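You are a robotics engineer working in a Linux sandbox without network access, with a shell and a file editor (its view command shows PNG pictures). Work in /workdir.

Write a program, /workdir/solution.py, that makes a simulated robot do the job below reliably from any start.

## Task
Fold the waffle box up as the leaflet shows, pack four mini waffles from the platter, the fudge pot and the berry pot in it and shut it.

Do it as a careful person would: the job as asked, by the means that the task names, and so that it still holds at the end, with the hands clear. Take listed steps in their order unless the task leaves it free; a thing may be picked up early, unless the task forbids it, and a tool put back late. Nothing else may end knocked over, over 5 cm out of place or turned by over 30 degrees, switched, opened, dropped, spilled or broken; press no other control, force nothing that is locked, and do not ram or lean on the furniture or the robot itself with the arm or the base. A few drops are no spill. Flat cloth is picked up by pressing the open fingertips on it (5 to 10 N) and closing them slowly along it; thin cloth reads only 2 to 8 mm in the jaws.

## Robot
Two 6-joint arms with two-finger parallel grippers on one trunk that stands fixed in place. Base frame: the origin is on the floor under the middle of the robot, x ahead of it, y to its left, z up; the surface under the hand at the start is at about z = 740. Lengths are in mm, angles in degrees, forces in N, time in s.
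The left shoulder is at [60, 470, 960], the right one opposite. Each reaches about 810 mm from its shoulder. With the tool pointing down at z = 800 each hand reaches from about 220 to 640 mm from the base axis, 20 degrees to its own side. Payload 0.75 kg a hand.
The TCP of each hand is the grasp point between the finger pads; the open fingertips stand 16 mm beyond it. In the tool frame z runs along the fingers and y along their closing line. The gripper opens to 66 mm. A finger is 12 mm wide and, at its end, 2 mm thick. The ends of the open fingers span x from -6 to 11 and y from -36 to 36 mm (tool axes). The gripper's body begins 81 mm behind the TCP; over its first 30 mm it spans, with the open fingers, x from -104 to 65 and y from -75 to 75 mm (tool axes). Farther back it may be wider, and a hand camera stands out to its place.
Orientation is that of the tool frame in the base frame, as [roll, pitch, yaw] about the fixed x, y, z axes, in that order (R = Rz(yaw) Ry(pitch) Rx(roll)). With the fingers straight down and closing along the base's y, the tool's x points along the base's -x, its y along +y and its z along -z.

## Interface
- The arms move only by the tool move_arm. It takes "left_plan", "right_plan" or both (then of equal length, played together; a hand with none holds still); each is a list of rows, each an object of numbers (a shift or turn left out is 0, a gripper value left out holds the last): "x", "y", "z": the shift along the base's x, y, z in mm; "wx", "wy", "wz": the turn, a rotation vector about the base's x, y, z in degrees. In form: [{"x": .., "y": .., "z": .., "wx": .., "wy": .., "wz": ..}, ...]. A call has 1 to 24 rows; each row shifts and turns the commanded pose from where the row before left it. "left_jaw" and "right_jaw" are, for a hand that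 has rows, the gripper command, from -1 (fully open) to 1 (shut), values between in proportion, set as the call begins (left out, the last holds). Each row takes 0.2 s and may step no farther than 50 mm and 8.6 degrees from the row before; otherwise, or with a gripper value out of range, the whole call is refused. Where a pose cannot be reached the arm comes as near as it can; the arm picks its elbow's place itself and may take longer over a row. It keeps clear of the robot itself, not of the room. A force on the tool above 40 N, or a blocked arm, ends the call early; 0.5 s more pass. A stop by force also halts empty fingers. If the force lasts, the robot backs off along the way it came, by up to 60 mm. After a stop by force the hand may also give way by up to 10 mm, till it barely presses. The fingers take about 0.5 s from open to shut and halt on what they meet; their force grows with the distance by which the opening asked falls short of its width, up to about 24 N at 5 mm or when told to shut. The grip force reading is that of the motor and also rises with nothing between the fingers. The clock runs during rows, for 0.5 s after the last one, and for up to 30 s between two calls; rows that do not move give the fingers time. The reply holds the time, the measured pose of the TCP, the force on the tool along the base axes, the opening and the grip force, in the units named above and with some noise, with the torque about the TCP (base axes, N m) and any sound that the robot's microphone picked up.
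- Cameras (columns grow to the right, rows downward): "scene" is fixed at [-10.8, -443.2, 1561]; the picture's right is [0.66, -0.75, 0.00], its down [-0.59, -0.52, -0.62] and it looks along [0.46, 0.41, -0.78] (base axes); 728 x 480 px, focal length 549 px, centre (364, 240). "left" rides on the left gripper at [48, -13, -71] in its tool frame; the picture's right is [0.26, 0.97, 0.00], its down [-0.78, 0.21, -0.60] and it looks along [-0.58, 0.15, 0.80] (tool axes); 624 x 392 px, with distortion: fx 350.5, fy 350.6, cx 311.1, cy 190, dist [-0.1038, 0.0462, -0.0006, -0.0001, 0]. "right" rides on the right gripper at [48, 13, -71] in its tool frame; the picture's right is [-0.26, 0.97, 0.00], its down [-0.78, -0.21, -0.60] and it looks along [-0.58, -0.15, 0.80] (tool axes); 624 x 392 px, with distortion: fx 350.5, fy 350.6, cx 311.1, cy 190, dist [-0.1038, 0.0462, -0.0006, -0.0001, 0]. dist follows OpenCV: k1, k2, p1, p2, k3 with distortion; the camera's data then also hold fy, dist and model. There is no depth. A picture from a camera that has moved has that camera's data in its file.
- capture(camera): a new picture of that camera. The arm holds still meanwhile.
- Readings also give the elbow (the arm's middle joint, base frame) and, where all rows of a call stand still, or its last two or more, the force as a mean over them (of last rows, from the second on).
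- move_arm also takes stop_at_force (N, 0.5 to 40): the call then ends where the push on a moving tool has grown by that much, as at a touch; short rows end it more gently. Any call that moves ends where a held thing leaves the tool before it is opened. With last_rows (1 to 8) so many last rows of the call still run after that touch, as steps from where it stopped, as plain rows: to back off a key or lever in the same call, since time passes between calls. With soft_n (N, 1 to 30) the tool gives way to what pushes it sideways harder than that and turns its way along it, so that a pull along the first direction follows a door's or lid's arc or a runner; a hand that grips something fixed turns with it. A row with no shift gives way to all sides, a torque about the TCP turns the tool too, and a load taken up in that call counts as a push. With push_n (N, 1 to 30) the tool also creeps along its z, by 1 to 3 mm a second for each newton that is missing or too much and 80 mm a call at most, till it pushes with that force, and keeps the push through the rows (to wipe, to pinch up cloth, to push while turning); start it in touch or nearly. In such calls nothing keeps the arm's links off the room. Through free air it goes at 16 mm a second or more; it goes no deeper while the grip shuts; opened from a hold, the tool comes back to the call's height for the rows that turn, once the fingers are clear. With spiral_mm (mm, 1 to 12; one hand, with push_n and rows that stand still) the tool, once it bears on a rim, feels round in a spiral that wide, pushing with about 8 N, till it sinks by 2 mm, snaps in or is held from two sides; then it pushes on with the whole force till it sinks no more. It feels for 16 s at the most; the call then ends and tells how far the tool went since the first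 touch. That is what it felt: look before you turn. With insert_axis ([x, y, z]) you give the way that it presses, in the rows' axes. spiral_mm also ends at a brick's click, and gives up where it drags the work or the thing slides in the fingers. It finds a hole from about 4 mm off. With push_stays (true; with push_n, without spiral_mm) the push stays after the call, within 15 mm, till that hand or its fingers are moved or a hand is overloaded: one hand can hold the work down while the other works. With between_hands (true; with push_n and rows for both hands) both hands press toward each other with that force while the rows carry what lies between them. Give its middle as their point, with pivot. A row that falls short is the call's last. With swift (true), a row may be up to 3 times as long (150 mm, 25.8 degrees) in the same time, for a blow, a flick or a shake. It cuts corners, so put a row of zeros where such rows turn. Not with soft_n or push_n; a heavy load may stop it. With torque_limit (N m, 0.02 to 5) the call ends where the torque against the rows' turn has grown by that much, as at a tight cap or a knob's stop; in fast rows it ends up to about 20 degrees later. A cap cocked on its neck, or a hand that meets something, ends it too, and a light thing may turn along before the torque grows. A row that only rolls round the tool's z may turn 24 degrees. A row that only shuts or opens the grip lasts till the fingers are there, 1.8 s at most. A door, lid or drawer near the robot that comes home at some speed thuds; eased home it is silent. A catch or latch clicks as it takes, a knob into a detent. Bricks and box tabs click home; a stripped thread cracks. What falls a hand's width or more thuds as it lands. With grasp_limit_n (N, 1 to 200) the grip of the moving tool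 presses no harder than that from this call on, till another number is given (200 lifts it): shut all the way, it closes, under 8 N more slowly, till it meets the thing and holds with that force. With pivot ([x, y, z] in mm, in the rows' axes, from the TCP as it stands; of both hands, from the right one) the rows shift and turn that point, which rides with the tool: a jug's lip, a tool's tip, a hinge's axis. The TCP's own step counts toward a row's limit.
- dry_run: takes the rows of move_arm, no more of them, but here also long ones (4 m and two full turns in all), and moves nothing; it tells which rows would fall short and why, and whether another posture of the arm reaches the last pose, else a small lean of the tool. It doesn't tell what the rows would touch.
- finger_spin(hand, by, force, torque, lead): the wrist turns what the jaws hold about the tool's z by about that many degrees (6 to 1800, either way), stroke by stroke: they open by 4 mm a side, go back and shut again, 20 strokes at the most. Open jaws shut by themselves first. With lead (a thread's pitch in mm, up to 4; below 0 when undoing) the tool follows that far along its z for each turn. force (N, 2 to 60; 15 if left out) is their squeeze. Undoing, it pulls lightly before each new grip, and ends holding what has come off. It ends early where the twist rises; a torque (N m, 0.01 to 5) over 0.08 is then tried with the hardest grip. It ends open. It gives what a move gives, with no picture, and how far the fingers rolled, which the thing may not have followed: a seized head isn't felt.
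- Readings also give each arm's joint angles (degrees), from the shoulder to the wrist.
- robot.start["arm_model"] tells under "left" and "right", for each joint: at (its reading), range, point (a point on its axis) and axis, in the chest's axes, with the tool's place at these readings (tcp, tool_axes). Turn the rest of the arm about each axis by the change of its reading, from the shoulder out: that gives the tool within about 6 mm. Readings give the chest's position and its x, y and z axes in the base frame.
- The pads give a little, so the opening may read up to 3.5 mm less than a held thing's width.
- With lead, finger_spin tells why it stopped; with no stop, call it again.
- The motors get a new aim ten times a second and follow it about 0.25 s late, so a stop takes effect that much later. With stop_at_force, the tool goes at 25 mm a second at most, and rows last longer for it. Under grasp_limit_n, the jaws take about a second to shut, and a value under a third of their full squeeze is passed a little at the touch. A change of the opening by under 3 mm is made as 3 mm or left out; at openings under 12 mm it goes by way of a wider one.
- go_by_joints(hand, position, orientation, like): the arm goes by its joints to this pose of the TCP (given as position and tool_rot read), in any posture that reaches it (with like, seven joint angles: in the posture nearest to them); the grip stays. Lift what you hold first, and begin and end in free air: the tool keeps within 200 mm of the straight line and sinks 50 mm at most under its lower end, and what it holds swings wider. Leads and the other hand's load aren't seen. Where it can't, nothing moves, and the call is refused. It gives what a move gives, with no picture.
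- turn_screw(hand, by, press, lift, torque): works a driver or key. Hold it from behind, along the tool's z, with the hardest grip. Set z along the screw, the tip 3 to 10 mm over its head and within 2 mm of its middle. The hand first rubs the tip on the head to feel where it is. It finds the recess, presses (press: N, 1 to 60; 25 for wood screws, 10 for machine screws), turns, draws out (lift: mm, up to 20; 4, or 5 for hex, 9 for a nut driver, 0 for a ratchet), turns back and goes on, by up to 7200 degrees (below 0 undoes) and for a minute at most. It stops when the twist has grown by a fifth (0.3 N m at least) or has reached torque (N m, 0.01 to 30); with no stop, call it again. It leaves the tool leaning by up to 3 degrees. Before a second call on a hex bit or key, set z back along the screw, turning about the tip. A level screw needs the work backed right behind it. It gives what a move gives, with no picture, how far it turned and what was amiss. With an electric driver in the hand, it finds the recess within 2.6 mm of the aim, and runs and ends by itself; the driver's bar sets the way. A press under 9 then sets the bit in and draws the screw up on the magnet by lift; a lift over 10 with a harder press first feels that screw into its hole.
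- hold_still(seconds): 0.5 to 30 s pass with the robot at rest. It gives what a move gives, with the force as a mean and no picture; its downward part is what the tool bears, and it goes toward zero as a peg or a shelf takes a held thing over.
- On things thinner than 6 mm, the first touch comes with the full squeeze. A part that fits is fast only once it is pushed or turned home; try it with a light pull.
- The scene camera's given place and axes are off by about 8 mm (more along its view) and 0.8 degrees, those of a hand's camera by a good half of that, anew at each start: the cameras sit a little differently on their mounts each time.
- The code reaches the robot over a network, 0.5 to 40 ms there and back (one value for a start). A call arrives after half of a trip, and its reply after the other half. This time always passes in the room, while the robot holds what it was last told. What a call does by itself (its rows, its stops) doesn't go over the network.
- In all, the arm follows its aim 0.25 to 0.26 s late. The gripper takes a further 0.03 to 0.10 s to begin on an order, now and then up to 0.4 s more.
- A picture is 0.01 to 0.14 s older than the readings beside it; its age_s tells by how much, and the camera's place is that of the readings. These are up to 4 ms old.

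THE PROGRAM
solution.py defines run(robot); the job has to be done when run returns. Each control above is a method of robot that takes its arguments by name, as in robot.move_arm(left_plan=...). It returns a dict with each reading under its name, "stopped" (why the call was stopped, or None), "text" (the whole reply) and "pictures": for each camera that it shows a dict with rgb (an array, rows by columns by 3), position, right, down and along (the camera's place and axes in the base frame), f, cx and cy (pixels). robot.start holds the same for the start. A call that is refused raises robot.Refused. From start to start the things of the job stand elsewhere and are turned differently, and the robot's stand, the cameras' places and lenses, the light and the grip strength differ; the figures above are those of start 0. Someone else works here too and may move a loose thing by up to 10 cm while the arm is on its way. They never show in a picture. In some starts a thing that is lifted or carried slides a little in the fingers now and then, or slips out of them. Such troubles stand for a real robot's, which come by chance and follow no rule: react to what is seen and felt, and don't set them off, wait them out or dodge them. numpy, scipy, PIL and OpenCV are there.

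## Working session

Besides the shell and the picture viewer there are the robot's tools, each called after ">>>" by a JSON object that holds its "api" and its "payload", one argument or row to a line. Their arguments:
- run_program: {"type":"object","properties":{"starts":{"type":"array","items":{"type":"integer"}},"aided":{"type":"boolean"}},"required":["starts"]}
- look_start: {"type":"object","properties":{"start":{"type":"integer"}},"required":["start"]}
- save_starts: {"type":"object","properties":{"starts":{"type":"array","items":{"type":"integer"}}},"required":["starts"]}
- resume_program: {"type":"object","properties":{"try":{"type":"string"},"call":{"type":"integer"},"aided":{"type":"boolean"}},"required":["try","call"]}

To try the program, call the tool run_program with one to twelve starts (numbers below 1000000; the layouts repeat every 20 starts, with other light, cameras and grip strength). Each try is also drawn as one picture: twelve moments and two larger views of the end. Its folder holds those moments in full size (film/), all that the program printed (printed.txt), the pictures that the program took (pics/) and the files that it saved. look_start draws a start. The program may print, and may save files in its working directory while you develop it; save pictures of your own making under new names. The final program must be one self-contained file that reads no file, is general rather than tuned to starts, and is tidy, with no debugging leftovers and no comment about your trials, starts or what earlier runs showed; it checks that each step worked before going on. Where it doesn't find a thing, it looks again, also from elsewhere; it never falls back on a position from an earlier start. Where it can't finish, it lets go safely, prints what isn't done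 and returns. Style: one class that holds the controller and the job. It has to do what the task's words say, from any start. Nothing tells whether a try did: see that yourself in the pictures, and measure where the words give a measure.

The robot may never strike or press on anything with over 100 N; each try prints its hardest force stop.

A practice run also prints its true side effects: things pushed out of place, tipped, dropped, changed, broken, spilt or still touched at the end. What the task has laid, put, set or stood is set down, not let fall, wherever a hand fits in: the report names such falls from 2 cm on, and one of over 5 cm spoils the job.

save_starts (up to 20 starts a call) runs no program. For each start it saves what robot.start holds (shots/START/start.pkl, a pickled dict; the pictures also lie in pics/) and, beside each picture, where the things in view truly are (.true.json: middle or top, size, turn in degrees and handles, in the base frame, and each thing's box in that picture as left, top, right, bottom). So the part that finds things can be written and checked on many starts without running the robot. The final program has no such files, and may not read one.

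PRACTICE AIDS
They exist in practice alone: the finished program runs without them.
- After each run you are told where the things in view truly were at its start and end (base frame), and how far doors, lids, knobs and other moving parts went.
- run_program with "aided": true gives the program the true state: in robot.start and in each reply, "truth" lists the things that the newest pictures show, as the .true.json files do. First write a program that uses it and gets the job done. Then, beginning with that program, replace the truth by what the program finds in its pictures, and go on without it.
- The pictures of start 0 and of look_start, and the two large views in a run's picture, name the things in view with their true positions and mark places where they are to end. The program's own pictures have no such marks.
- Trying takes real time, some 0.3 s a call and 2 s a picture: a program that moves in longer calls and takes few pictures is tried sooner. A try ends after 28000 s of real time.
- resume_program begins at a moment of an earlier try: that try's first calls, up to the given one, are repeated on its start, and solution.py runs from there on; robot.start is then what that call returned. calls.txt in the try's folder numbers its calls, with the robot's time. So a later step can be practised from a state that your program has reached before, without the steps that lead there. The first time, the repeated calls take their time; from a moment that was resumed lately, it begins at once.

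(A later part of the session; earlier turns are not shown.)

```bash
cd /workdir; cat dev/lib.py dev/ctl.py
```

```text
import numpy as np, time, pickle
from scipy.spatial.transform import Rotation as Rot
np.set_printoptions(precision=1,suppress=True,linewidth=200)
def R_of(rpy): return Rot.from_euler('xyz', rpy, degrees=True).as_matrix()
def rv(v): return Rot.from_rotvec(v,degrees=True).as_matrix()
def logR(R): return Rot.from_matrix(R).as_rotvec(degrees=True)
Rx=lambda a: rv([a,0,0]); Ry=lambda a: rv([0,a,0]); Rz=lambda a: rv([0,0,a])
D=R_of([180,0,180])
def unit(v): v=np.array(v,float); return v/np.linalg.norm(v)
def axes(z,y):
    z=unit(z); y=np.array(y,float); y=unit(y-z*(y@z)); return np.c_[np.cross(y,z),y,z]
def point(az,tilt,roll=0):
    """tool leaning: z has horizontal part toward azimuth az; roll 0: closing line level, camera below"""
    return Rz(az)@Ry(-tilt)@D@Rz(roll)
HANDS=('left','right')
SG={'left':-1,'right':1}
LO=np.array([-175,-104,2,-175,-105,-175.]); HI=np.array([175,70,178,175,126,175.])
def fk(h,q):
    g=SG[h]; A=Rz(g*q[0]); e=np.array([60,-470*g,960.])+A@Ry(q[1])@np.array([60,0,300.])
    F=A@Ry(q[1]+q[2]); w=e+F[:,2]*300; R=F@Rz(g*q[3])@Ry(q[4])@Rz(g*q[5])
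    return w+R[:,2]*199.7,R
def ik(h,p,R,near=None):
    g=SG[h]; w=np.array(p)-199.7*R[:,2]-np.array([60,-470*g,960.]); r=np.hypot(w[0],w[1]); L=np.linalg.norm(w); U=np.hypot(60,300)
    if L>U+300-0.5: return None
    az=np.degrees(np.arctan2(w[1],w[0])); th=np.degrees(np.arctan2(r,w[2]))
    a=np.degrees(np.arccos((U*U+L*L-9e4)/(2*U*L))); b=np.degrees(np.arccos((9e4+L*L-U*U)/(600*L)))
    q2=th-a-11.31; f=th+b; M=(Rz(az)@Ry(f)).T@R
    sols=[]
    for s_ in (1,-1):
        q=np.array([g*az,q2,f-q2,g*np.degrees(np.arctan2(s_*M[1,2],s_*M[0,2])),s_*np.degrees(np.arccos(np.clip(M[2,2],-1,1))),g*np.degrees(np.arctan2(s_*M[2,1],-s_*M[2,0]))])
        if near is not None: q[[3,5]]=near[[3,5]]+(q[[3,5]]-near[[3,5]]+180)%360-180
        sols.append(q)
    return sols[0] if near is None else min(sols,key=lambda q:np.abs(q-near).sum())
def margin(q): return -99 if q is None else min((q-LO).min(),(HI-q).min())
class Dev:
    def __init__(s,robot,cmd=None):
        s.robot=robot; s.r=robot.start; s.log=[]
        s.truth={}; s.note(robot.start)
        if 'left_position' not in s.r: s.r=robot.hold_still(seconds=0.5)
        s.cmd=cmd or {h:[s.pos(h),s.rot(h)] for h in HANDS}
    def note(s,r):
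        for t in r.get('truth',[]) or []: s.truth[t['name'].replace('waffle box ','')]=t
    def pos(s,h): return np.array(s.r[h+'_position'])
    def rot(s,h): return R_of(s.r[h+'_tool_rot'])
    def q(s,h): return np.delete(np.array(s.r[h+'_joint angles']),2)
    def force(s,h): return np.array(s.r[h+'_contact_force'])
    def cap(s,c):
        r=s.robot.capture(camera=c); s.note(r)
        s.log.append((c,{k:v for k,v in r['pictures'][c].items()},{k:v for k,v in s.r.items() if k not in('pictures','truth')},r.get('truth')))
        return r['pictures'][c]
    def save(s): pickle.dump(s.log,open('log.pkl','wb'))
    def state(s,tag='',cam='scene'):
        r=s.robot.capture(camera=cam); s.note(r)
        T={t['name'].replace('waffle box ',''):t for t in r['truth']}
        b=T.get('waffle box')
        print('  STATE',tag,b and (b['centre'],b['yaw'],b['tilt']),{''.join(w[0] for w in n.split())+('g' if 'wing' in n else ''):t['now'] for n,t in T.items() if 'now' in t and abs(t['now'])>0.5})
    def box(s):
        b=s.truth['waffle box']; return np.array([*b['centre'][:2],740.]),Rz(b['yaw']),b['yaw']
    def move(s,v=30,w=7,quiet=False,hold=0,**kw):
        paths={h:kw.pop(h) for h in HANDS if h in kw}
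        for h in paths:
            if not isinstance(paths[h],list): paths[h]=[paths[h]]
        rows={h:[] for h in paths}; cur={h:list(s.cmd[h]) for h in paths}
        for i in range(max([len(p) for p in paths.values()])):
            st={}
            for h,p in paths.items():
                P,R=p[min(i,len(p)-1)]; P=cur[h][0] if P is None else np.array(P,float); R=cur[h][1] if R is None else R
                st[h]=(P-cur[h][0],logR(R@cur[h][1].T)); cur[h]=[P,R]
            n=int(max([1]+[np.ceil(max(np.linalg.norm(d)/v,np.linalg.norm(o)/w)) for d,o in st.values()]))
            for h,(d,o) in st.items(): rows[h]+=[dict(zip(('x','y','z','wx','wy','wz'),map(float,np.r_[d,o]/n)))]*n
        for h in rows: rows[h]+=[{}]*hold
        N=len(next(iter(rows.values())))
        for h in rows:
            P,R=s.cmd[h]; q=s.q(h)
            for k,row in enumerate(rows[h]):
                P=P+[row.get(a,0) for a in 'xyz']; R=rv([row.get('w'+a,0) for a in 'xyz'])@R; q=ik(h,P,R,q)
                if margin(q)<1: raise RuntimeError(f'{h} row {k}/{N} unreachable {P} {q}')
        for i in range(0,N,24):
            s.r=s.robot.move_arm(**{h+'_plan':rows[h][i:i+24] for h in rows},**kw)
            if s.r['stopped']: break
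        for h in paths:
            s.cmd[h]=cur[h]
            if not quiet: print(f"t{s.r['t']}",h,'cmd',cur[h][0],'err',s.pos(h)-cur[h][0],logR(s.rot(h)@cur[h][1].T),'F',s.force(h),'gap',s.r[h+'_finger_gap'],s.r[h+'_finger_force'],'q',s.q(h).round().astype(int))
        extra=[k for k in s.r if 'sound' in k or 'heard' in k]
        extra+=[k for k in s.r if k not in extra and not any(k.startswith(a) for a in ('left_','right_','chest','left joints','right joints')) and k not in('stopped','text','t','truth','pictures')]
        for k in extra: print('  SOUND',k,s.r[k])
        if s.r['stopped']:
            print('  STOPPED',s.r['stopped'])
            for h in paths: s.cmd[h]=[s.pos(h),s.rot(h)]
        return s.r
    def by(s,h,d,**kw): return s.move(**{h:(s.cmd[h][0]+np.array(d,float),None)},**kw)
    def jmove(s,**kw):
        tg={h:kw.pop(h) for h in HANDS if h in kw}; Q={}
        for h,(p,R) in tg.items():
            q0=ik(h,*s.cmd[h],s.q(h)); q1=ik(h,p,R)
            if margin(q1)<1: raise RuntimeError(f'{h} unreachable {p} {q1}')
            Q[h]=(q0,q1)
        n=1
        while True:
            P={h:[fk(h,a+(b-a)*k/n) for k in range(n+1)] for h,(a,b) in Q.items()}
            if all(np.linalg.norm(u[0]-v[0])<40 and np.linalg.norm(logR(u[1]@v[1].T))<8 for p in P.values() for u,v in zip(p,p[1:])): break
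            n+=1
        return s.move(v=45,w=8.4,**{h:p[1:] for h,p in P.items()},**kw)
from lib import *
SAG=np.array([0,.132,.156,1.1,.66,2.]); PLAY=np.array([.16,.19,.21,.17,.2,.15]); PLAYT=np.array([0,.072,.031,0,.1,0])
FLEX=np.array([0,0,0,0,.3,0]); LEVER=np.radians([600,600,450,100,200,20])
def load(h,q):
    g=SG[h]; A=Rz(g*q[0]); u=A@Ry(q[1])@np.array([60,0,300.]); F=A@Ry(q[1]+q[2]); G=F@Rz(g*q[3]); R=G@Ry(q[4])@Rz(g*q[5])
    m=lambda v,a: (a[1]*v[0]-a[0]*v[1])*9.81e-3
    hand=0.82*R@[-12,0,80]; fore=1.28*F[:,2]*300+hand; up=2.1*u+fore
    return np.array([0,m(up,A[:,1]),m(fore,A[:,1]),m(hand,g*F[:,2]),m(hand,G[:,1]),m(hand,g*R[:,2])])
GIVE=np.array([.6,.22,.2,1.1,.5,2.5])
def torque(h,q,F,at):
    g=SG[h]; A=Rz(g*q[0]); s0=np.array([60,-470*g,960.]); e=s0+A@Ry(q[1])@np.array([60,0,300.]); B=A@Ry(q[1]+q[2]); w=e+B[:,2]*300; G=B@Rz(g*q[3]); R=G@Ry(q[4])@Rz(g*q[5])
    p=w+R@(np.array(at)+[0,0,199.7])
    return np.array([a@np.cross(p-o,F) for a,o in ((g*A[:,2],s0),(A[:,1],s0),(A[:,1],e),(g*B[:,2],w),(G[:,1],w),(g*R[:,2],w))])/1000
KNOWN={(473,55):({'left':[-0.39,-0.19,0.28,0.68,-0.15,-2.88],'right':[-0.93,-0.26,0.04,2.87,0.29,-2.36]},(471.65,54.9,-14.12))}
def tip(p,R,y=0,x=3.5): return np.array(p,float)-R@np.array([x,y,16.]),R
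class Count:
    def __init__(c,robot): c._r=robot; c.n=0; c.Refused=robot.Refused; c.start=robot.start
    def __getattr__(c,k):
        f=getattr(c._r,k)
        def g(**kw): c.n+=1; return f(**kw)
        return g
class Ctl(Dev):
    def __init__(s,robot,state=None,calls=None):
        s.robot=robot=Count(robot); s.r=robot.start; s.log=[]; s.truth={}; s.note(robot.start)
        if state:
            s.__dict__.update(pickle.load(open(state,'rb'))); robot.n=calls or s.calls; return
        s.off,s.pose=KNOWN[tuple(int(v) for v in s.truth['waffle box']['centre'][:2])]
        s.cmd={}; s.aim={}; s.sign={h:np.zeros(6) for h in HANDS}; s.bias={h:np.zeros(6) for h in HANDS}
        for h in HANDS:
            p=[350,-SG[h]*300,980]
            s.r=robot.go_by_joints(hand=h,position=p,orientation=[180,0,180]); s.cmd[h]=[np.array(p,float),D]
        for h in HANDS: s.aim[h]=s.qt(h)
        s.calls=2; s.F={h:np.zeros(3) for h in HANDS}; s.at={h:np.array([1.5,0,16]) for h in HANDS}; s.eff={h:s.aim[h] for h in HANDS}
    def mark(s,name):
        import os; s.calls=s.robot.n; name+=os.path.basename(os.getcwd())[:3]
        pickle.dump({k:getattr(s,k) for k in ('off','pose','cmd','aim','sign','bias','truth','r','calls','F','at','eff')},open(f'/workdir/marks/{name}.pkl','wb')); print('MARK',name,'call',s.calls)
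    def W(s,x,y,z): return np.array([*s.pose[:2],740.])+Rz(s.pose[2])@np.array([x,y,z],float)
    def Bx(s,p): return Rz(-s.pose[2])@(np.array(p)-[*s.pose[:2],740.])
    def qt(s,h):
        q=s.q(h); q2=ik(h,s.pos(h),s.rot(h),q); q=q2 if q2 is not None and np.abs(q2-q).max()<.3 else q
        return q+s.off[h]+FLEX*load(h,q)
    def now(s,h): return fk(h,s.qt(h))
    def goal(s,h): return fk(h,s.aim[h])
    def tipnow(s,h,y=0): p,R=s.now(h); return s.Bx(p+R@[3.5,y,16])
    def order(s,h,q,e):
        T=load(h,q); return fk(h,e-s.off[h]-(FLEX+SAG)*T+s.sign[h]*(PLAY+PLAYT*np.abs(T))+s.bias[h])
    def play(s,Q,hold=0,quiet=True,F={},**kw):
        rows={}; cmds={}
        for h,qs in Q.items():
            rows[h]=[]; cmds[h]=[]; cur=s.cmd[h]; prev=s.eff[h]; F0=s.F[h]; s.F[h]=np.array(F.get(h,F0),float)
            for i,q in enumerate(qs):
                e=q+GIVE*torque(h,q,F0+(s.F[h]-F0)*(i+1)/len(qs),s.at[h])
                if margin(q)<1: raise RuntimeError(f'{h} unreachable {q}')
                if np.abs(e-prev).max()>16 or abs(q[4])<10: print('  WARN',h,q.round(),(e-prev).round())
                dq=e-prev; flip=(np.abs(dq)>0.01)&(np.sign(dq)!=s.sign[h]); s.sign[h]=np.where(flip,np.sign(dq),s.sign[h]); s.bias[h]=s.bias[h]*np.exp(-np.abs(dq)/3); prev=e
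                nxt=s.order(h,q,e); d=nxt[0]-cur[0]; o=logR(nxt[1]@cur[1].T); k=min(1,49/max(1e-9,np.linalg.norm(d)),8.5/max(1e-9,np.linalg.norm(o)))
                cur=[cur[0]+d*k,rv(o*k)@cur[1]]; rows[h].append(dict(zip(('x','y','z','wx','wy','wz'),map(float,np.r_[d,o]*k)))); cmds[h].append(cur)
            rows[h]+=[{}]*hold; s.aim[h]=q; s.eff[h]=e; s.cmd[h]=cur
        N=len(next(iter(rows.values())))
        for i in range(0,N,24):
            s.r=s.robot.move_arm(**{h+'_plan':rows[h][i:i+24] for h in rows},**kw)
            for k in s.r:
                if not k.startswith(('left_','right_','chest','left joints','right joints')) and k not in('stopped','text','t','truth','pictures','stops so far'): print('  NOTE',k,s.r[k])
            if 'out of reach' in s.r['text']: raise RuntimeError('fell short')
            if s.r['stopped']: break
        if s.r['stopped'] and 'left the tool' in s.r['text'] and not kw.get('again'):
            for h in Q:
                q=s.q(h); T=load(h,q); s.cmd[h]=list(fk(h,ik(h,s.pos(h),s.rot(h),q)-np.sign(T)*np.maximum(0,SAG*np.abs(T)-PLAY-PLAYT*np.abs(T))))
            return s.play({h:[s.aim[h]]*2 for h in Q},F=s.F)
        if s.r['stopped']:
            for h in Q: s.aim[h]=s.eff[h]=s.qt(h); s.bias[h]*=0; s.sign[h]=np.zeros(6); s.F[h]=np.zeros(3); s.cmd[h]=list(s.order(h,s.aim[h],s.aim[h]))
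        if not quiet:
            for h in Q: s.show(h)
    def resync(s,h):
        p,R=s.order(h,s.aim[h],s.aim[h]); s.r=s.robot.go_by_joints(hand=h,position=list(map(float,p)),orientation=list(map(float,Rot.from_matrix(R).as_euler('xyz',degrees=True)))); s.cmd[h]=[p,R]
    def show(s,h):
        (p,R),(P,G)=s.now(h),s.goal(h)
        print(f"t{s.r['t']}",h[0],'tip',s.Bx(p+R@[3.5,0,16]),'err',Rz(-s.pose[2])@(p+R@[3.5,0,16]-P-G@[3.5,0,16]),'F',(Rz(-s.pose[2])@s.force(h)).round().astype(int),'gap',s.r[h+'_finger_gap'],'q',s.q(h).round().astype(int))
    def move(s,v=25,w=6,rows=1,**kw):
        paths={h:kw.pop(h) for h in HANDS if h in kw}
        paths={h:p if isinstance(p,list) else [p] for h,p in paths.items()}
        Q={h:[] for h in paths}; cur={h:s.goal(h) for h in paths}
        for i in range(max(len(p) for p in paths.values())):
            st={}
            for h,p in paths.items():
                P,R=p[min(i,len(p)-1)]; P=cur[h][0] if P is None else np.array(P,float); R=cur[h][1] if R is None else R
                st[h]=(cur[h],P-cur[h][0],logR(R@cur[h][1].T)); cur[h]=(P,R)
            n=int(max([rows]+[np.ceil(max(np.linalg.norm(d)/v,np.linalg.norm(o)/w)) for _,d,o in st.values()]))
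            for h,((p0,R0),d,o) in st.items():
                for k in range(1,n+1):
                    q=ik(h,p0+d*k/n,rv(o*k/n)@R0,Q[h][-1] if Q[h] else s.aim[h])
                    if margin(q)<1: raise RuntimeError(f'{h} unreachable {p0+d*k/n} {q}')
                    Q[h].append(q)
        s.play(Q,**kw)
    def jmove(s,**kw):
        Q={}
        for h in HANDS:
            if h in kw:
                q1=ik(h,*kw.pop(h))
                if margin(q1)<1: raise RuntimeError(f'{h} unreachable {q1}')
                Q[h]=(s.aim[h],q1)
        n=1
        while True:
            P={h:[fk(h,a+(b-a)*k/n) for k in range(n+1)] for h,(a,b) in Q.items()}
            if all(np.linalg.norm(u[0]-v[0])<35 and np.linalg.norm(logR(u[1]@v[1].T))<7.5 for p in P.values() for u,v in zip(p,p[1:])): break
            n+=1
        s.play({h:[a+(b-a)*k/n for k in range(1,n+1)] for h,(a,b) in Q.items()},**kw)
    def settle(s,*hands,tol=0.8,n=4,quiet=True):
        for it in range(n):
            todo=[h for h in hands if np.linalg.norm(s.now(h)[0]-s.goal(h)[0])>tol]
            if not todo: break
            for h in todo:
                e=s.aim[h]-s.qt(h); act=np.abs(e)*LEVER>0.3; same=np.sign(e)==s.sign[h]
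                s.bias[h]=np.where(act,np.where(same,s.bias[h]+e,0.5*s.bias[h]),s.bias[h]); s.sign[h]=np.where(act,np.sign(e),s.sign[h])
            s.play({h:[s.aim[h]] for h in todo},quiet=quiet)
    def by(s,h,d,**kw): return s.move(**{h:(s.goal(h)[0]+Rz(s.pose[2])@np.array(d,float),None)},**kw)
    def pt(s,az,tilt,roll=0): return point(az+s.pose[2],tilt,roll)
    def state(s,tag='',cam='scene'):
        s.cap(cam); T={t['name'].replace('waffle box ',''):t for t in s.log[-1][3]}
        b=T.get('waffle box')
        print('  STATE',tag,b and (b['centre'],b['yaw'],b['tilt']),{''.join(w[0] for w in n.split())+('g' if 'wing' in n else ''):t['now'] for n,t in T.items() if 'now' in t and abs(t['now'])>0.5})
    def refresh(s):
        b=s.truth['waffle box']; s.pose=(b['centre'][0]-1.2,b['centre'][1],b['yaw'])
    def spat(s,x,y,z,az,tilt,roll=90,gap=66):
        R=s.pt(az,tilt,roll); return tip(s.W(x,y,z),R,y=-np.sign(R[2,1])*gap/2,x=1.5)
    def low(s,h):
        p,R=s.now(h); return s.Bx(p+R@[1.5,-np.sign(R[2,1])*s.r[h+'_finger_gap']/2,16])
```

```bash
cd /workdir; cat dev/exp.py dev/seq_front.py
```

```text
from ctl import *
PIV={'left side':(-91.7,0),'right side':(91.7,0),'front wall':(0,-96.7),'back wall':(0,96.7)}
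SHORT={'left side':'N','right side':'F','left front ear':'Nfe','right front ear':'Ffe','left back ear':'Nbe','right back ear':'Fbe','front wall':'fw','wall top':'top','inner wall':'in','back wall':'bw','lid':'lid','lid flap':'flap','left lid wing':'Nw','right lid wing':'Fw'}
class Exp(Ctl):
    def look(s,tag='',cams=('scene',),quiet=False):
        T={}
        for c in cams:
            s.cap(c); T.update({t['name'].replace('waffle box ',''):t for t in s.log[-1][3]})
        A=[];B=[]
        for n,p in PIV.items():
            if n in T: A.append(p); B.append(T[n]['pivot'][:2])
        b=T.get('waffle box')
        if b:
            A.append((1.2,0)); B.append(b['centre'][:2]); A=np.array(A,float); B=np.array(B,float); a=A-A.mean(0); c=B-B.mean(0)
            y0=np.radians(b['yaw']); w=1e4
            yaw=np.arctan2((a[:,0]*c[:,1]-a[:,1]*c[:,0]).sum()+w*.3*np.sin(y0),(a*c).sum()+w*.3*np.cos(y0))
            o=B.mean(0)-Rz(np.degrees(yaw))[:2,:2]@A.mean(0); s.seen=(o[0],o[1],np.degrees(yaw))
        s.ang={SHORT[n]:t['now'] for n,t in s.truth.items() if n in SHORT}
        if not quiet: print(' ',tag,b and '(%.1f,%.1f,%.1f|%d)'%(*s.seen,b['tilt']),' '.join(f"{SHORT[n]}={t['now']:.0f}" for n,t in T.items() if n in SHORT and abs(t['now'])>1.5))
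    def sync(s,tag='',**kw): s.look(tag,**kw); s.pose=s.seen
    def jaw(s,h,gap,limit=200,**kw): s.move(**{h:(None,None),h+'_jaw':1-gap/33},grasp_limit_n=limit,quiet=True,**kw)
    def gap(s,h): return s.r[h+'_finger_gap']
    def rep(s,h,tag='',cams=None):
        p,R=s.now(h); g=s.gap(h)
        I=lambda v:','.join('%.0f'%x for x in v)
        print(tag,h[0],*[I(s.Bx(p+R@[1.5,k*g/2,16])) for k in (1,-1)[:1+(g>5)]],'F',I(Rz(-s.pose[2])@s.force(h)),'g',g,'%.0f'%s.r[h+'_finger_force'],end='')
        if cams is None: print()
        else: s.look('',cams)
    def up(s,h,z=60): s.move(**{h:(s.goal(h)[0]+[0,0,z],None)},quiet=True)
    def drag(s,target,N=10):
        R={'left':point(-45,10,0),'right':point(50,25,0)}; a={'left':(-30,190),'right':(-30,-110)}
        at={h:np.array([7.,0,16]) for h in HANDS}; s.at.update(at)
        P=lambda z: {h:tip(s.W(*a[h],z),R[h],x=7) for h in HANDS}
        s.jmove(**P(50),left_jaw=1,right_jaw=1); s.move(**P(12)); s.move(**P(4),v=4)
        s.move(**P(4),F={h:(0,0,-N) for h in HANDS},rows=3)
        p0=np.array(s.pose); A=P(4); way=[]
        for f in np.linspace(0,1,5)[1:]:
            s.pose=p0+(np.array(target)-p0)*f; way.append(P(4))
        F={h:unit(way[-1][h][0]-A[h][0])*0.45*N+[0,0,-N] for h in HANDS}
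        s.move(**A,F=F,rows=2)
        s.move(**{h:[w[h] for w in way] for h in HANDS},v=10)
        s.rep('left'); s.rep('right')
        s.move(**P(4),F={h:(0,0,0) for h in HANDS},rows=2); s.move(**P(70))
        s.sync('dragged')
    def pinchpose(s,h,o,out,d,z,a,gap=66,flip=False):
        """inner tip d inside hinge point o (box xy); out: azimuth of the flat panel; a: outer finger raised"""
        B=Rz(s.pose[2]); u=Rz(out)@[1,0,0]; ax=np.cross(u,[0,0,1]); sg=-1 if flip else 1
        R=B@rv(ax*a)@axes([0,0,-1],u*sg)
        return tip(s.W(o[0]-d*u[0],o[1]-d*u[1],z),R,y=-sg*gap/2,x=1.5)
    def press(s,h,N,at=None,rows=4):
        if at is not None: s.at[h]=np.array(at,float)
        s.move(**{h:(None,None)},F={h:(0,0,-N)},rows=rows)
    def hold(s,h,x,y,R,N=20,gap=66,z=3):
        c=[np.array([a,b,16]) for a in (-6,8.5) for b in (-gap/2-2,gap/2+2)]
        k=np.array([(R@v)[2] for v in c]); at=np.mean([v for v,u in zip(c,k) if u<k.min()+.1],0)
        P=lambda dz:(s.W(x,y,z+dz)-R@at,R)
        s.jmove(**{h:P(65),h+'_jaw':1-gap/33}); s.move(**{h:P(8)}); s.move(**{h:P(0)},v=4); s.press(h,N,at=at)
    def V(s,*v): return Rz(s.pose[2])@np.array(v,float)
    def raise_panel(s,h,o,out,L,flip,tag='',cams=None,tilts=(24,38),d0=9,T=0):
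        sg=-1 if flip else 1
        P=lambda dd,z,a,g:s.pinchpose(h,o,out,dd,z,a,g,flip)
        def at(g): s.at[h]=np.array([1.5,-sg*g/2,16])
        g=min(66,L+d0+6); a0=-np.degrees(3/g)
        s.jmove(**{h:P(d0,70,a0,g),h+'_jaw':1-g/33}); s.move(**{h:P(d0,10,a0,g)}); s.settle(h); G=g
        for c,A in enumerate(tilts):
            dd=d0 if c==0 else 6; g=G
            at(g); s.move(**{h:P(dd,3,a0,g)},v=3); s.press(h,18)
            g=dd+L-(0 if c==0 else 1); at(g); s.move(**{h:P(dd,3,a0,g),h+'_jaw':1-(g-8)/33},grasp_limit_n=10 if c==0 else 14,rows=5)
            g=s.gap(h); at(g); cams and s.rep(h,f'{tag} sq{c}')
            s.move(**{h:[P(dd,3,a,g) for a in np.linspace(a0,A,9)[1:]]},w=2.5); s.rep(h,f'{tag} tilt{c}',cams)
            if T: s.robot.hold_still(seconds=T)
            g=min(66,s.gap(h)+5); s.move(**{h:[P(dd,3,A-4,g),P(dd,3,A-8,g),P(dd,4,A-8,g)],h+'_jaw':1-g/33},F={h:(0,0,0)},grasp_limit_n=200,w=4)
            g=G; at(g); s.move(**{h:[P(dd,6,a,g) for a in np.linspace(A-8,0,4)],h+'_jaw':1-g/33},w=5)
            if cams: s.sync(f'{tag} back{c}',cams=cams)
    def rise(s,h,o,out,L,flip,th,tag='',cams=None):
        P=lambda dd,z,a,g:s.pinchpose(h,o,out,dd,z,a,g,flip)
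        e=L*np.sin(np.radians(th)); g=L*np.cos(np.radians(th))+2
        s.move(**{h:P(2,3.5,0,s.gap(h))}); s.at[h]=np.array([1.5,0,16])
        s.move(**{h:P(1,3.5,0,g+1),h+'_jaw':1-(g+1)/33},F={h:(0,0,-3)},rows=3)
        for g in np.linspace(g,0,7)[1:]:
            a=np.arctan2(e,g); r=L-np.hypot(e,g)
            s.move(**{h:P(-r*np.cos(a)+1.5*np.sin(a),3+r*np.sin(a),0,g+3),h+'_jaw':1-(g+3*(g>0))/33},rows=2); s.rep(h,f'{tag} rise',cams)
        return r
    def bendpose(s,o,out,flip,th,r):
        B=Rz(s.pose[2]); u=Rz(out)@[1,0,0]; ax=np.cross(u,[0,0,1]); R=B@rv(ax*(th-90))@axes([0,0,-1],u*(-1 if flip else 1))
        return s.W(o[0],o[1],1.5)-R@np.array([1.5,0,16+r]),R
    def carry(s,h,o,out,flip,r,target):
        p0=np.array(s.pose); way=[]
        for f in np.linspace(0,1,6)[1:]:
            s.pose=p0+(np.array(target)-p0)*f; way.append(s.bendpose(o,out,flip,90,r+.5))
        s.move(**{h:way},v=12,w=3,F={h:(0,0,0)})
    def bend(s,h,o,out,flip,r,A,T,tag='',cams=None):
        B=lambda a,r=r:s.bendpose(o,out,flip,a,r)
        s.move(**{h:[B(a) for a in np.linspace(90,A,8)[1:]]},w=4,F={h:(0,0,-5)}); s.rep(h,tag+' bent',cams)
        for t in (T/2,T/2): s.robot.hold_still(seconds=t)
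        s.move(**{h:[B(a) for a in np.linspace(A,.6*A+3,8)[1:]]},w=5,F={h:(0,0,0)})
        s.move(**{h:B(.6*A+3),h+'_jaw':1-25/33},rows=3); s.move(**{h:B(.6*A+3,90)})
        if cams: s.sync(tag+' rest',cams=cams)
    def unhold(s,h,z=70):
        s.move(**{h:(None,None)},F={h:(0,0,0)},rows=2); s.up(h,z)
    def park(s,h): s.jmove(**{h:((330,-SG[h]*330,930),D)})
    def ear(s,h,sx,sy,A=137,T=30,tag='',cams=None,lean=12,z=20,r=42,g=17):
        def P(a,z=z,g=g,back=0,k=1):
            ln=lean*np.clip(a/90,0,1)*k; a=np.radians(a); u=np.array([-sx*np.sin(a),sy*np.cos(a),0]); n=np.array([-sx*np.cos(a),-sy*np.sin(a),0])
            b=min(a,np.radians(122)); ub=np.array([-sx*np.sin(b),sy*np.cos(b),0])
            R=Rz(s.pose[2])@rv(np.cross([0,0,-1],n)*ln)@np.c_[ub,np.cross([0,0,-1],ub),[0,0,-1]]
            at=np.array([1.5,-np.sign(R[:,1]@s.V(*n))*g/2,16]); s.at[h]=at
            p=np.array([sx*94,sy*93.2,z])+u*r-n*(1.5+back)
            return s.W(*p)-R@at,R
        def F(a,f): a=np.radians(a); return s.V(-sx*np.cos(a),-sy*np.sin(a),0)*f
        s.jmove(**{h:P(0,100,30,15),h+'_jaw':1-30/33}); s.move(**{h:P(0,z,30,15)}); s.move(**{h:P(0,z,g,6),h+'_jaw':1-g/33},rows=2)
        for a0,a1 in ((0,45),(45,90),(90,A)):
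            s.move(**{h:[P(a) for a in np.linspace(a0,a1,4)]},v=8,F={h:F(a1,a1/70)}); s.rep(h,f'{tag} {a1}',cams)
        s.robot.hold_still(seconds=T)
        s.move(**{h:[P(a) for a in np.linspace(A,85,5)[1:]]},v=10,F={h:(0,0,0)}); s.move(**{h:P(85,z,34,14),h+'_jaw':1-34/33},rows=2); s.move(**{h:P(85,100,34,14)})
        if cams: s.sync(tag+' rest',cams=cams)
    def forkpose(s,h,o,out,flip,th,r,t,g,zo=0):
        """outer fingertip on the outer face of a panel standing at th, r from the hinge; tool tilted t inward"""
        B=Rz(s.pose[2]); u=Rz(out)@[1,0,0]; ax=np.cross(u,[0,0,1]); sg=-1 if flip else 1; R=B@rv(ax*t)@axes([0,0,-1],u*sg)
        Q=rv(ax*th); n=Q@[0,0,-1]; p=np.array([o[0],o[1],1.5+zo])+Q@u*r+n*1.5
        s.at[h]=np.array([1.5,sg*g/2,16]); s.n=-B@n
        return s.W(*p)-R@s.at[h],R
    def overbend(s,h,o,out,flip,r,A,T,tag='',cams=None,t=40,g=12,f=4):
        B=lambda a,r=r:s.bendpose(o,out,flip,a,r); K=lambda a,t=t,g=g:s.forkpose(h,o,out,flip,a,r,t,g)
        s.move(**{h:[B(a) for a in np.linspace(90,90+t,6)[1:]]},w=5,F={h:(0,0,-5)}); s.rep(h,tag+' bent',cams)
        s.move(**{h:K(92+t),h+'_jaw':1-g/33},rows=2,F={h:s.n*f})
        s.move(**{h:[K(a) for a in np.linspace(92+t,A,4)[1:]]},v=5,F={h:s.n*f}); s.rep(h,tag+' over',cams); s.settle(h); s.rep(h,tag+' over',cams)
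        s.robot.hold_still(seconds=T)
        s.move(**{h:[K(a,min(t,a-90)) for a in np.linspace(A,.6*A,8)[1:]]},w=5,F={h:(0,0,0)})
        s.move(**{h:B(.6*A),h+'_jaw':1-25/33},rows=3); s.move(**{h:B(.6*A,90)})
        if cams: s.sync(tag+' rest',cams=cams)
    def clamp(s,h,o,out,flip,r,th=90,g=30):
        B=lambda r:s.bendpose(o,out,flip,th,r); s.at[h]=np.array([1.5,0,16])
        s.jmove(**{h:B(100),h+'_jaw':1-g/33}); s.move(**{h:B(r)}); s.settle(h); s.move(**{h:B(r),h+'_jaw':1},rows=4)
    def unclamp(s,h,g=25):
        s.move(**{h:(None,None),h+'_jaw':1-g/33},rows=3,F={h:(0,0,0)}); p,R=s.goal(h); s.move(**{h:(p-R[:,2]*70,R)})
    def earpose(s,sx,sy,a,z,r=40,flip=1,lean=0):
        a=np.radians(a); u=np.array([-sx*np.sin(a),sy*np.cos(a),0])
        R=Rz(s.pose[2])@rv(np.cross([0,0,-1],u)*lean)@np.c_[flip*u,np.cross([0,0,-1],flip*u),[0,0,-1]]
        return s.W(*(np.array([sx*91.7,sy*93.2,z])+u*r))-R@np.array([1.5,0,16]),R
    def ear2(s,h,sx,sy,A=145,T=30,a0=0,z=33,flip=1,tag='',cams=None):
        P=lambda a,z=z:s.earpose(sx,sy,a,z,flip=flip); s.at[h]=np.array([1.5,0,16])
        s.jmove(**{h:P(a0,100),h+'_jaw':1-36/33}); s.move(**{h:P(a0)}); s.settle(h); s.move(**{h:P(a0),h+'_jaw':1},rows=4); s.rep(h,'clamp',cams)
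        for b0,b1 in ((a0,90),(90,A)):
            s.move(**{h:[P(a) for a in np.linspace(b0,b1,7)]},w=6); s.rep(h,f'{tag} {b1}',cams)
        s.robot.hold_still(seconds=T)
        s.move(**{h:[P(a) for a in np.linspace(A,.6*A,5)[1:]]},w=7); s.move(**{h:P(.6*A),h+'_jaw':1-22/33},rows=3); s.move(**{h:P(.6*A,100)})
        if cams: s.sync(tag+' rest',cams=cams)
    def corner(s,al): a=np.radians(al); return np.array([-96.7-57.5*np.cos(a),1.5+57.5*np.sin(a)])
    def rollpose(s,h,y,z,t,g,X=0):
        R=s.pt(90,t,0)@Rz(90); R=R if R[0,0]*s.goal(h)[1][0,0]>0 else R@Rz(180)
        at=np.array([1.5,-np.sign((s.V(0,1,1))@R[:,1])*(g/2),16]); s.at[h]=at
        return s.W(X,y,z)-R@at,R
    def panelR(s,out,flip,a,lean=0):
        u=Rz(out)@[1,0,0]; ax=np.cross(u,[0,0,1]); sg=-1 if flip else 1
        return Rz(s.pose[2])@rv(ax*a)@rv(u*lean)@axes([0,0,-1],u*sg)
    def bp(s,o,out,flip,th,r,lean=0,dz=0):
        u=Rz(out)@[1,0,0]; ax=np.cross(u,[0,0,1]); R=s.panelR(out,flip,th-90,lean)
        return s.W(*(np.array([o[0],o[1],1.5+dz])+rv(ax*th)@u*r))-R@np.array([1.5,0,16]),R
    def scoop(s,h,o,out,L,flip,th0,tau,tag='',cams=None,zt=3.5,lean=0):
        u=Rz(out)@[1,0,0]; ax=np.cross(u,[0,0,1]); sg=-1 if flip else 1; R=s.panelR(out,flip,-tau,lean)
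        t=np.radians(tau); dv=-np.sin(t)*u-[0,0,np.cos(t)]; c=-np.cos(t)*u+[0,0,np.sin(t)]; extra=14
        zt+=7*np.sin(np.radians(abs(lean)))+extra/2*np.sin(t)
        E=lambda th:np.array([o[0],o[1],1.5])+rv(ax*th)@(u*L-[0,0,1.5])
        eng=(E(th0)[2]-zt)/np.cos(t); G=lambda th:(3+eng*np.cos(np.radians(th+tau)))/np.sin(np.radians(th+tau))
        g=G(th0)+extra; s.at[h]=np.array([1.5,0,16]); Z=np.array([0,0,1.])
        P=lambda th,off=0*Z:(s.W(*(E(th)+dv*eng+c*G(th)/2+off))-R@s.at[h],R)
        s.move(**{h:[(s.goal(h)[0]+[0,0,25],None),P(th0,-dv*35)],h+'_jaw':1-g/33})
        s.move(**{h:P(th0,-dv*5)}); s.settle(h); s.move(**{h:P(th0)},v=3); s.rep(h,tag+' under',cams)
        s.move(**{h:P(th0),h+'_jaw':1},rows=2); s.rep(h,tag+' wedge',cams)
        s.move(**{h:[P(a) for a in np.linspace(th0,90-tau,5)[1:]]}); r=L-eng; s.rep(h,f'{tag} shut r={r:.0f}',cams)
        return r
    def slide(s,h,P,target):
        p0=np.array(s.pose); way=[]
        for f in np.linspace(0,1,6)[1:]:
            s.pose=p0+(np.array(target)-p0)*f; way.append(P())
        s.move(**{h:way},v=12,w=3,F={h:(0,0,0)})
    def dry(s,**T):
        rows={}
        for h,ps in T.items():
            cur=s.cmd[h]; rows[h+'_plan']=[]
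            for p,R in ps:
                rows[h+'_plan'].append(dict(zip(('x','y','z','wx','wy','wz'),map(float,np.r_[p-cur[0],logR(R@cur[1].T)])))); cur=(p,R)
        try: return s.robot.dry_run(**rows)['text']
        except s.robot.Refused as e: return 'REF '+str(e)
import sys; sys.path.insert(0,'/workdir/dev')
from exp import *
def run(robot):
    d=Exp(robot,'/workdir/marks/b051.pkl'); cams=['right','scene']
    HR=lambda:d.pt(-90,37,180)
    h='right'; X=10; o,out,flip=(X,-154.4),-90,True; ln=12
    d.raise_panel(h,(0,-153),out,49.6,flip,'in',['scene'],tilts=(26,38,38),d0=5,T=6); d.sync('',cams=cams); d.mark('p')
    th=d.ang['in']+d.ang['top']+d.ang['fw']
    r=d.scoop(h,o,out,48.2,flip,th,15,'in',cams,lean=ln)
    B=lambda a,r=r:d.bp(o,out,flip,a,r,ln)
    d.move(right=[B(a) for a in (82,90)],w=6); d.slide(h,lambda:B(90),(348,10,0)); d.rep(h,'carried',cams); d.mark('c'); assert d.ang['in']>70
    d.move(right=[B(a) for a in np.linspace(90,136,6)],w=5,F={h:(0,0,-4)}); d.rep(h,'bent',cams); d.robot.hold_still(seconds=30)
    d.move(right=[B(a) for a in np.linspace(136,85,6)],w=6,F={h:(0,0,0)}); d.slide(h,lambda:B(85),(358,50,-3))
    d.hold('left',0,58,HR(),20); d.look('held',cams=cams); d.mark('d')
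    def Kc(al,t,r=r): y,z=d.corner(al); return d.bp((X,y),out,flip,90+t,r,ln,z-1.5)
    d.move(right=[Kc(a,min(a*.8-5,24)) for a in np.linspace(0,44,7)],v=8); d.rep(h,'carried',cams)
    d.robot.hold_still(seconds=15)
    d.move(right=[Kc(a,a*.5) for a in (36,30,22)],v=8); d.move(right=Kc(22,11),right_jaw=1-30/33,rows=3); d.move(right=Kc(22,11,80),right_jaw=-1); d.sync('rest',cams=cams)
    A=lambda *a:d.rollpose(h,*a)
    def O(al,r): a=np.radians(al); return -96.7-r*np.cos(a)-1.5*np.sin(a),1.5+r*np.sin(a)-1.5*np.cos(a)
    d.move(right=A(-170,70,30,66)); d.move(right=A(-165,12,42,66)); d.move(right=A(-145,9,45,66),v=8)
    for al in (30,50,70,86):
        a=np.radians(al); d.move(right=A(*O(al,45),45,66),F={h:d.V(0,np.sin(a),np.cos(a))*2.5},v=6)
    d.rep(h,al,cams); d.mark('h')
```

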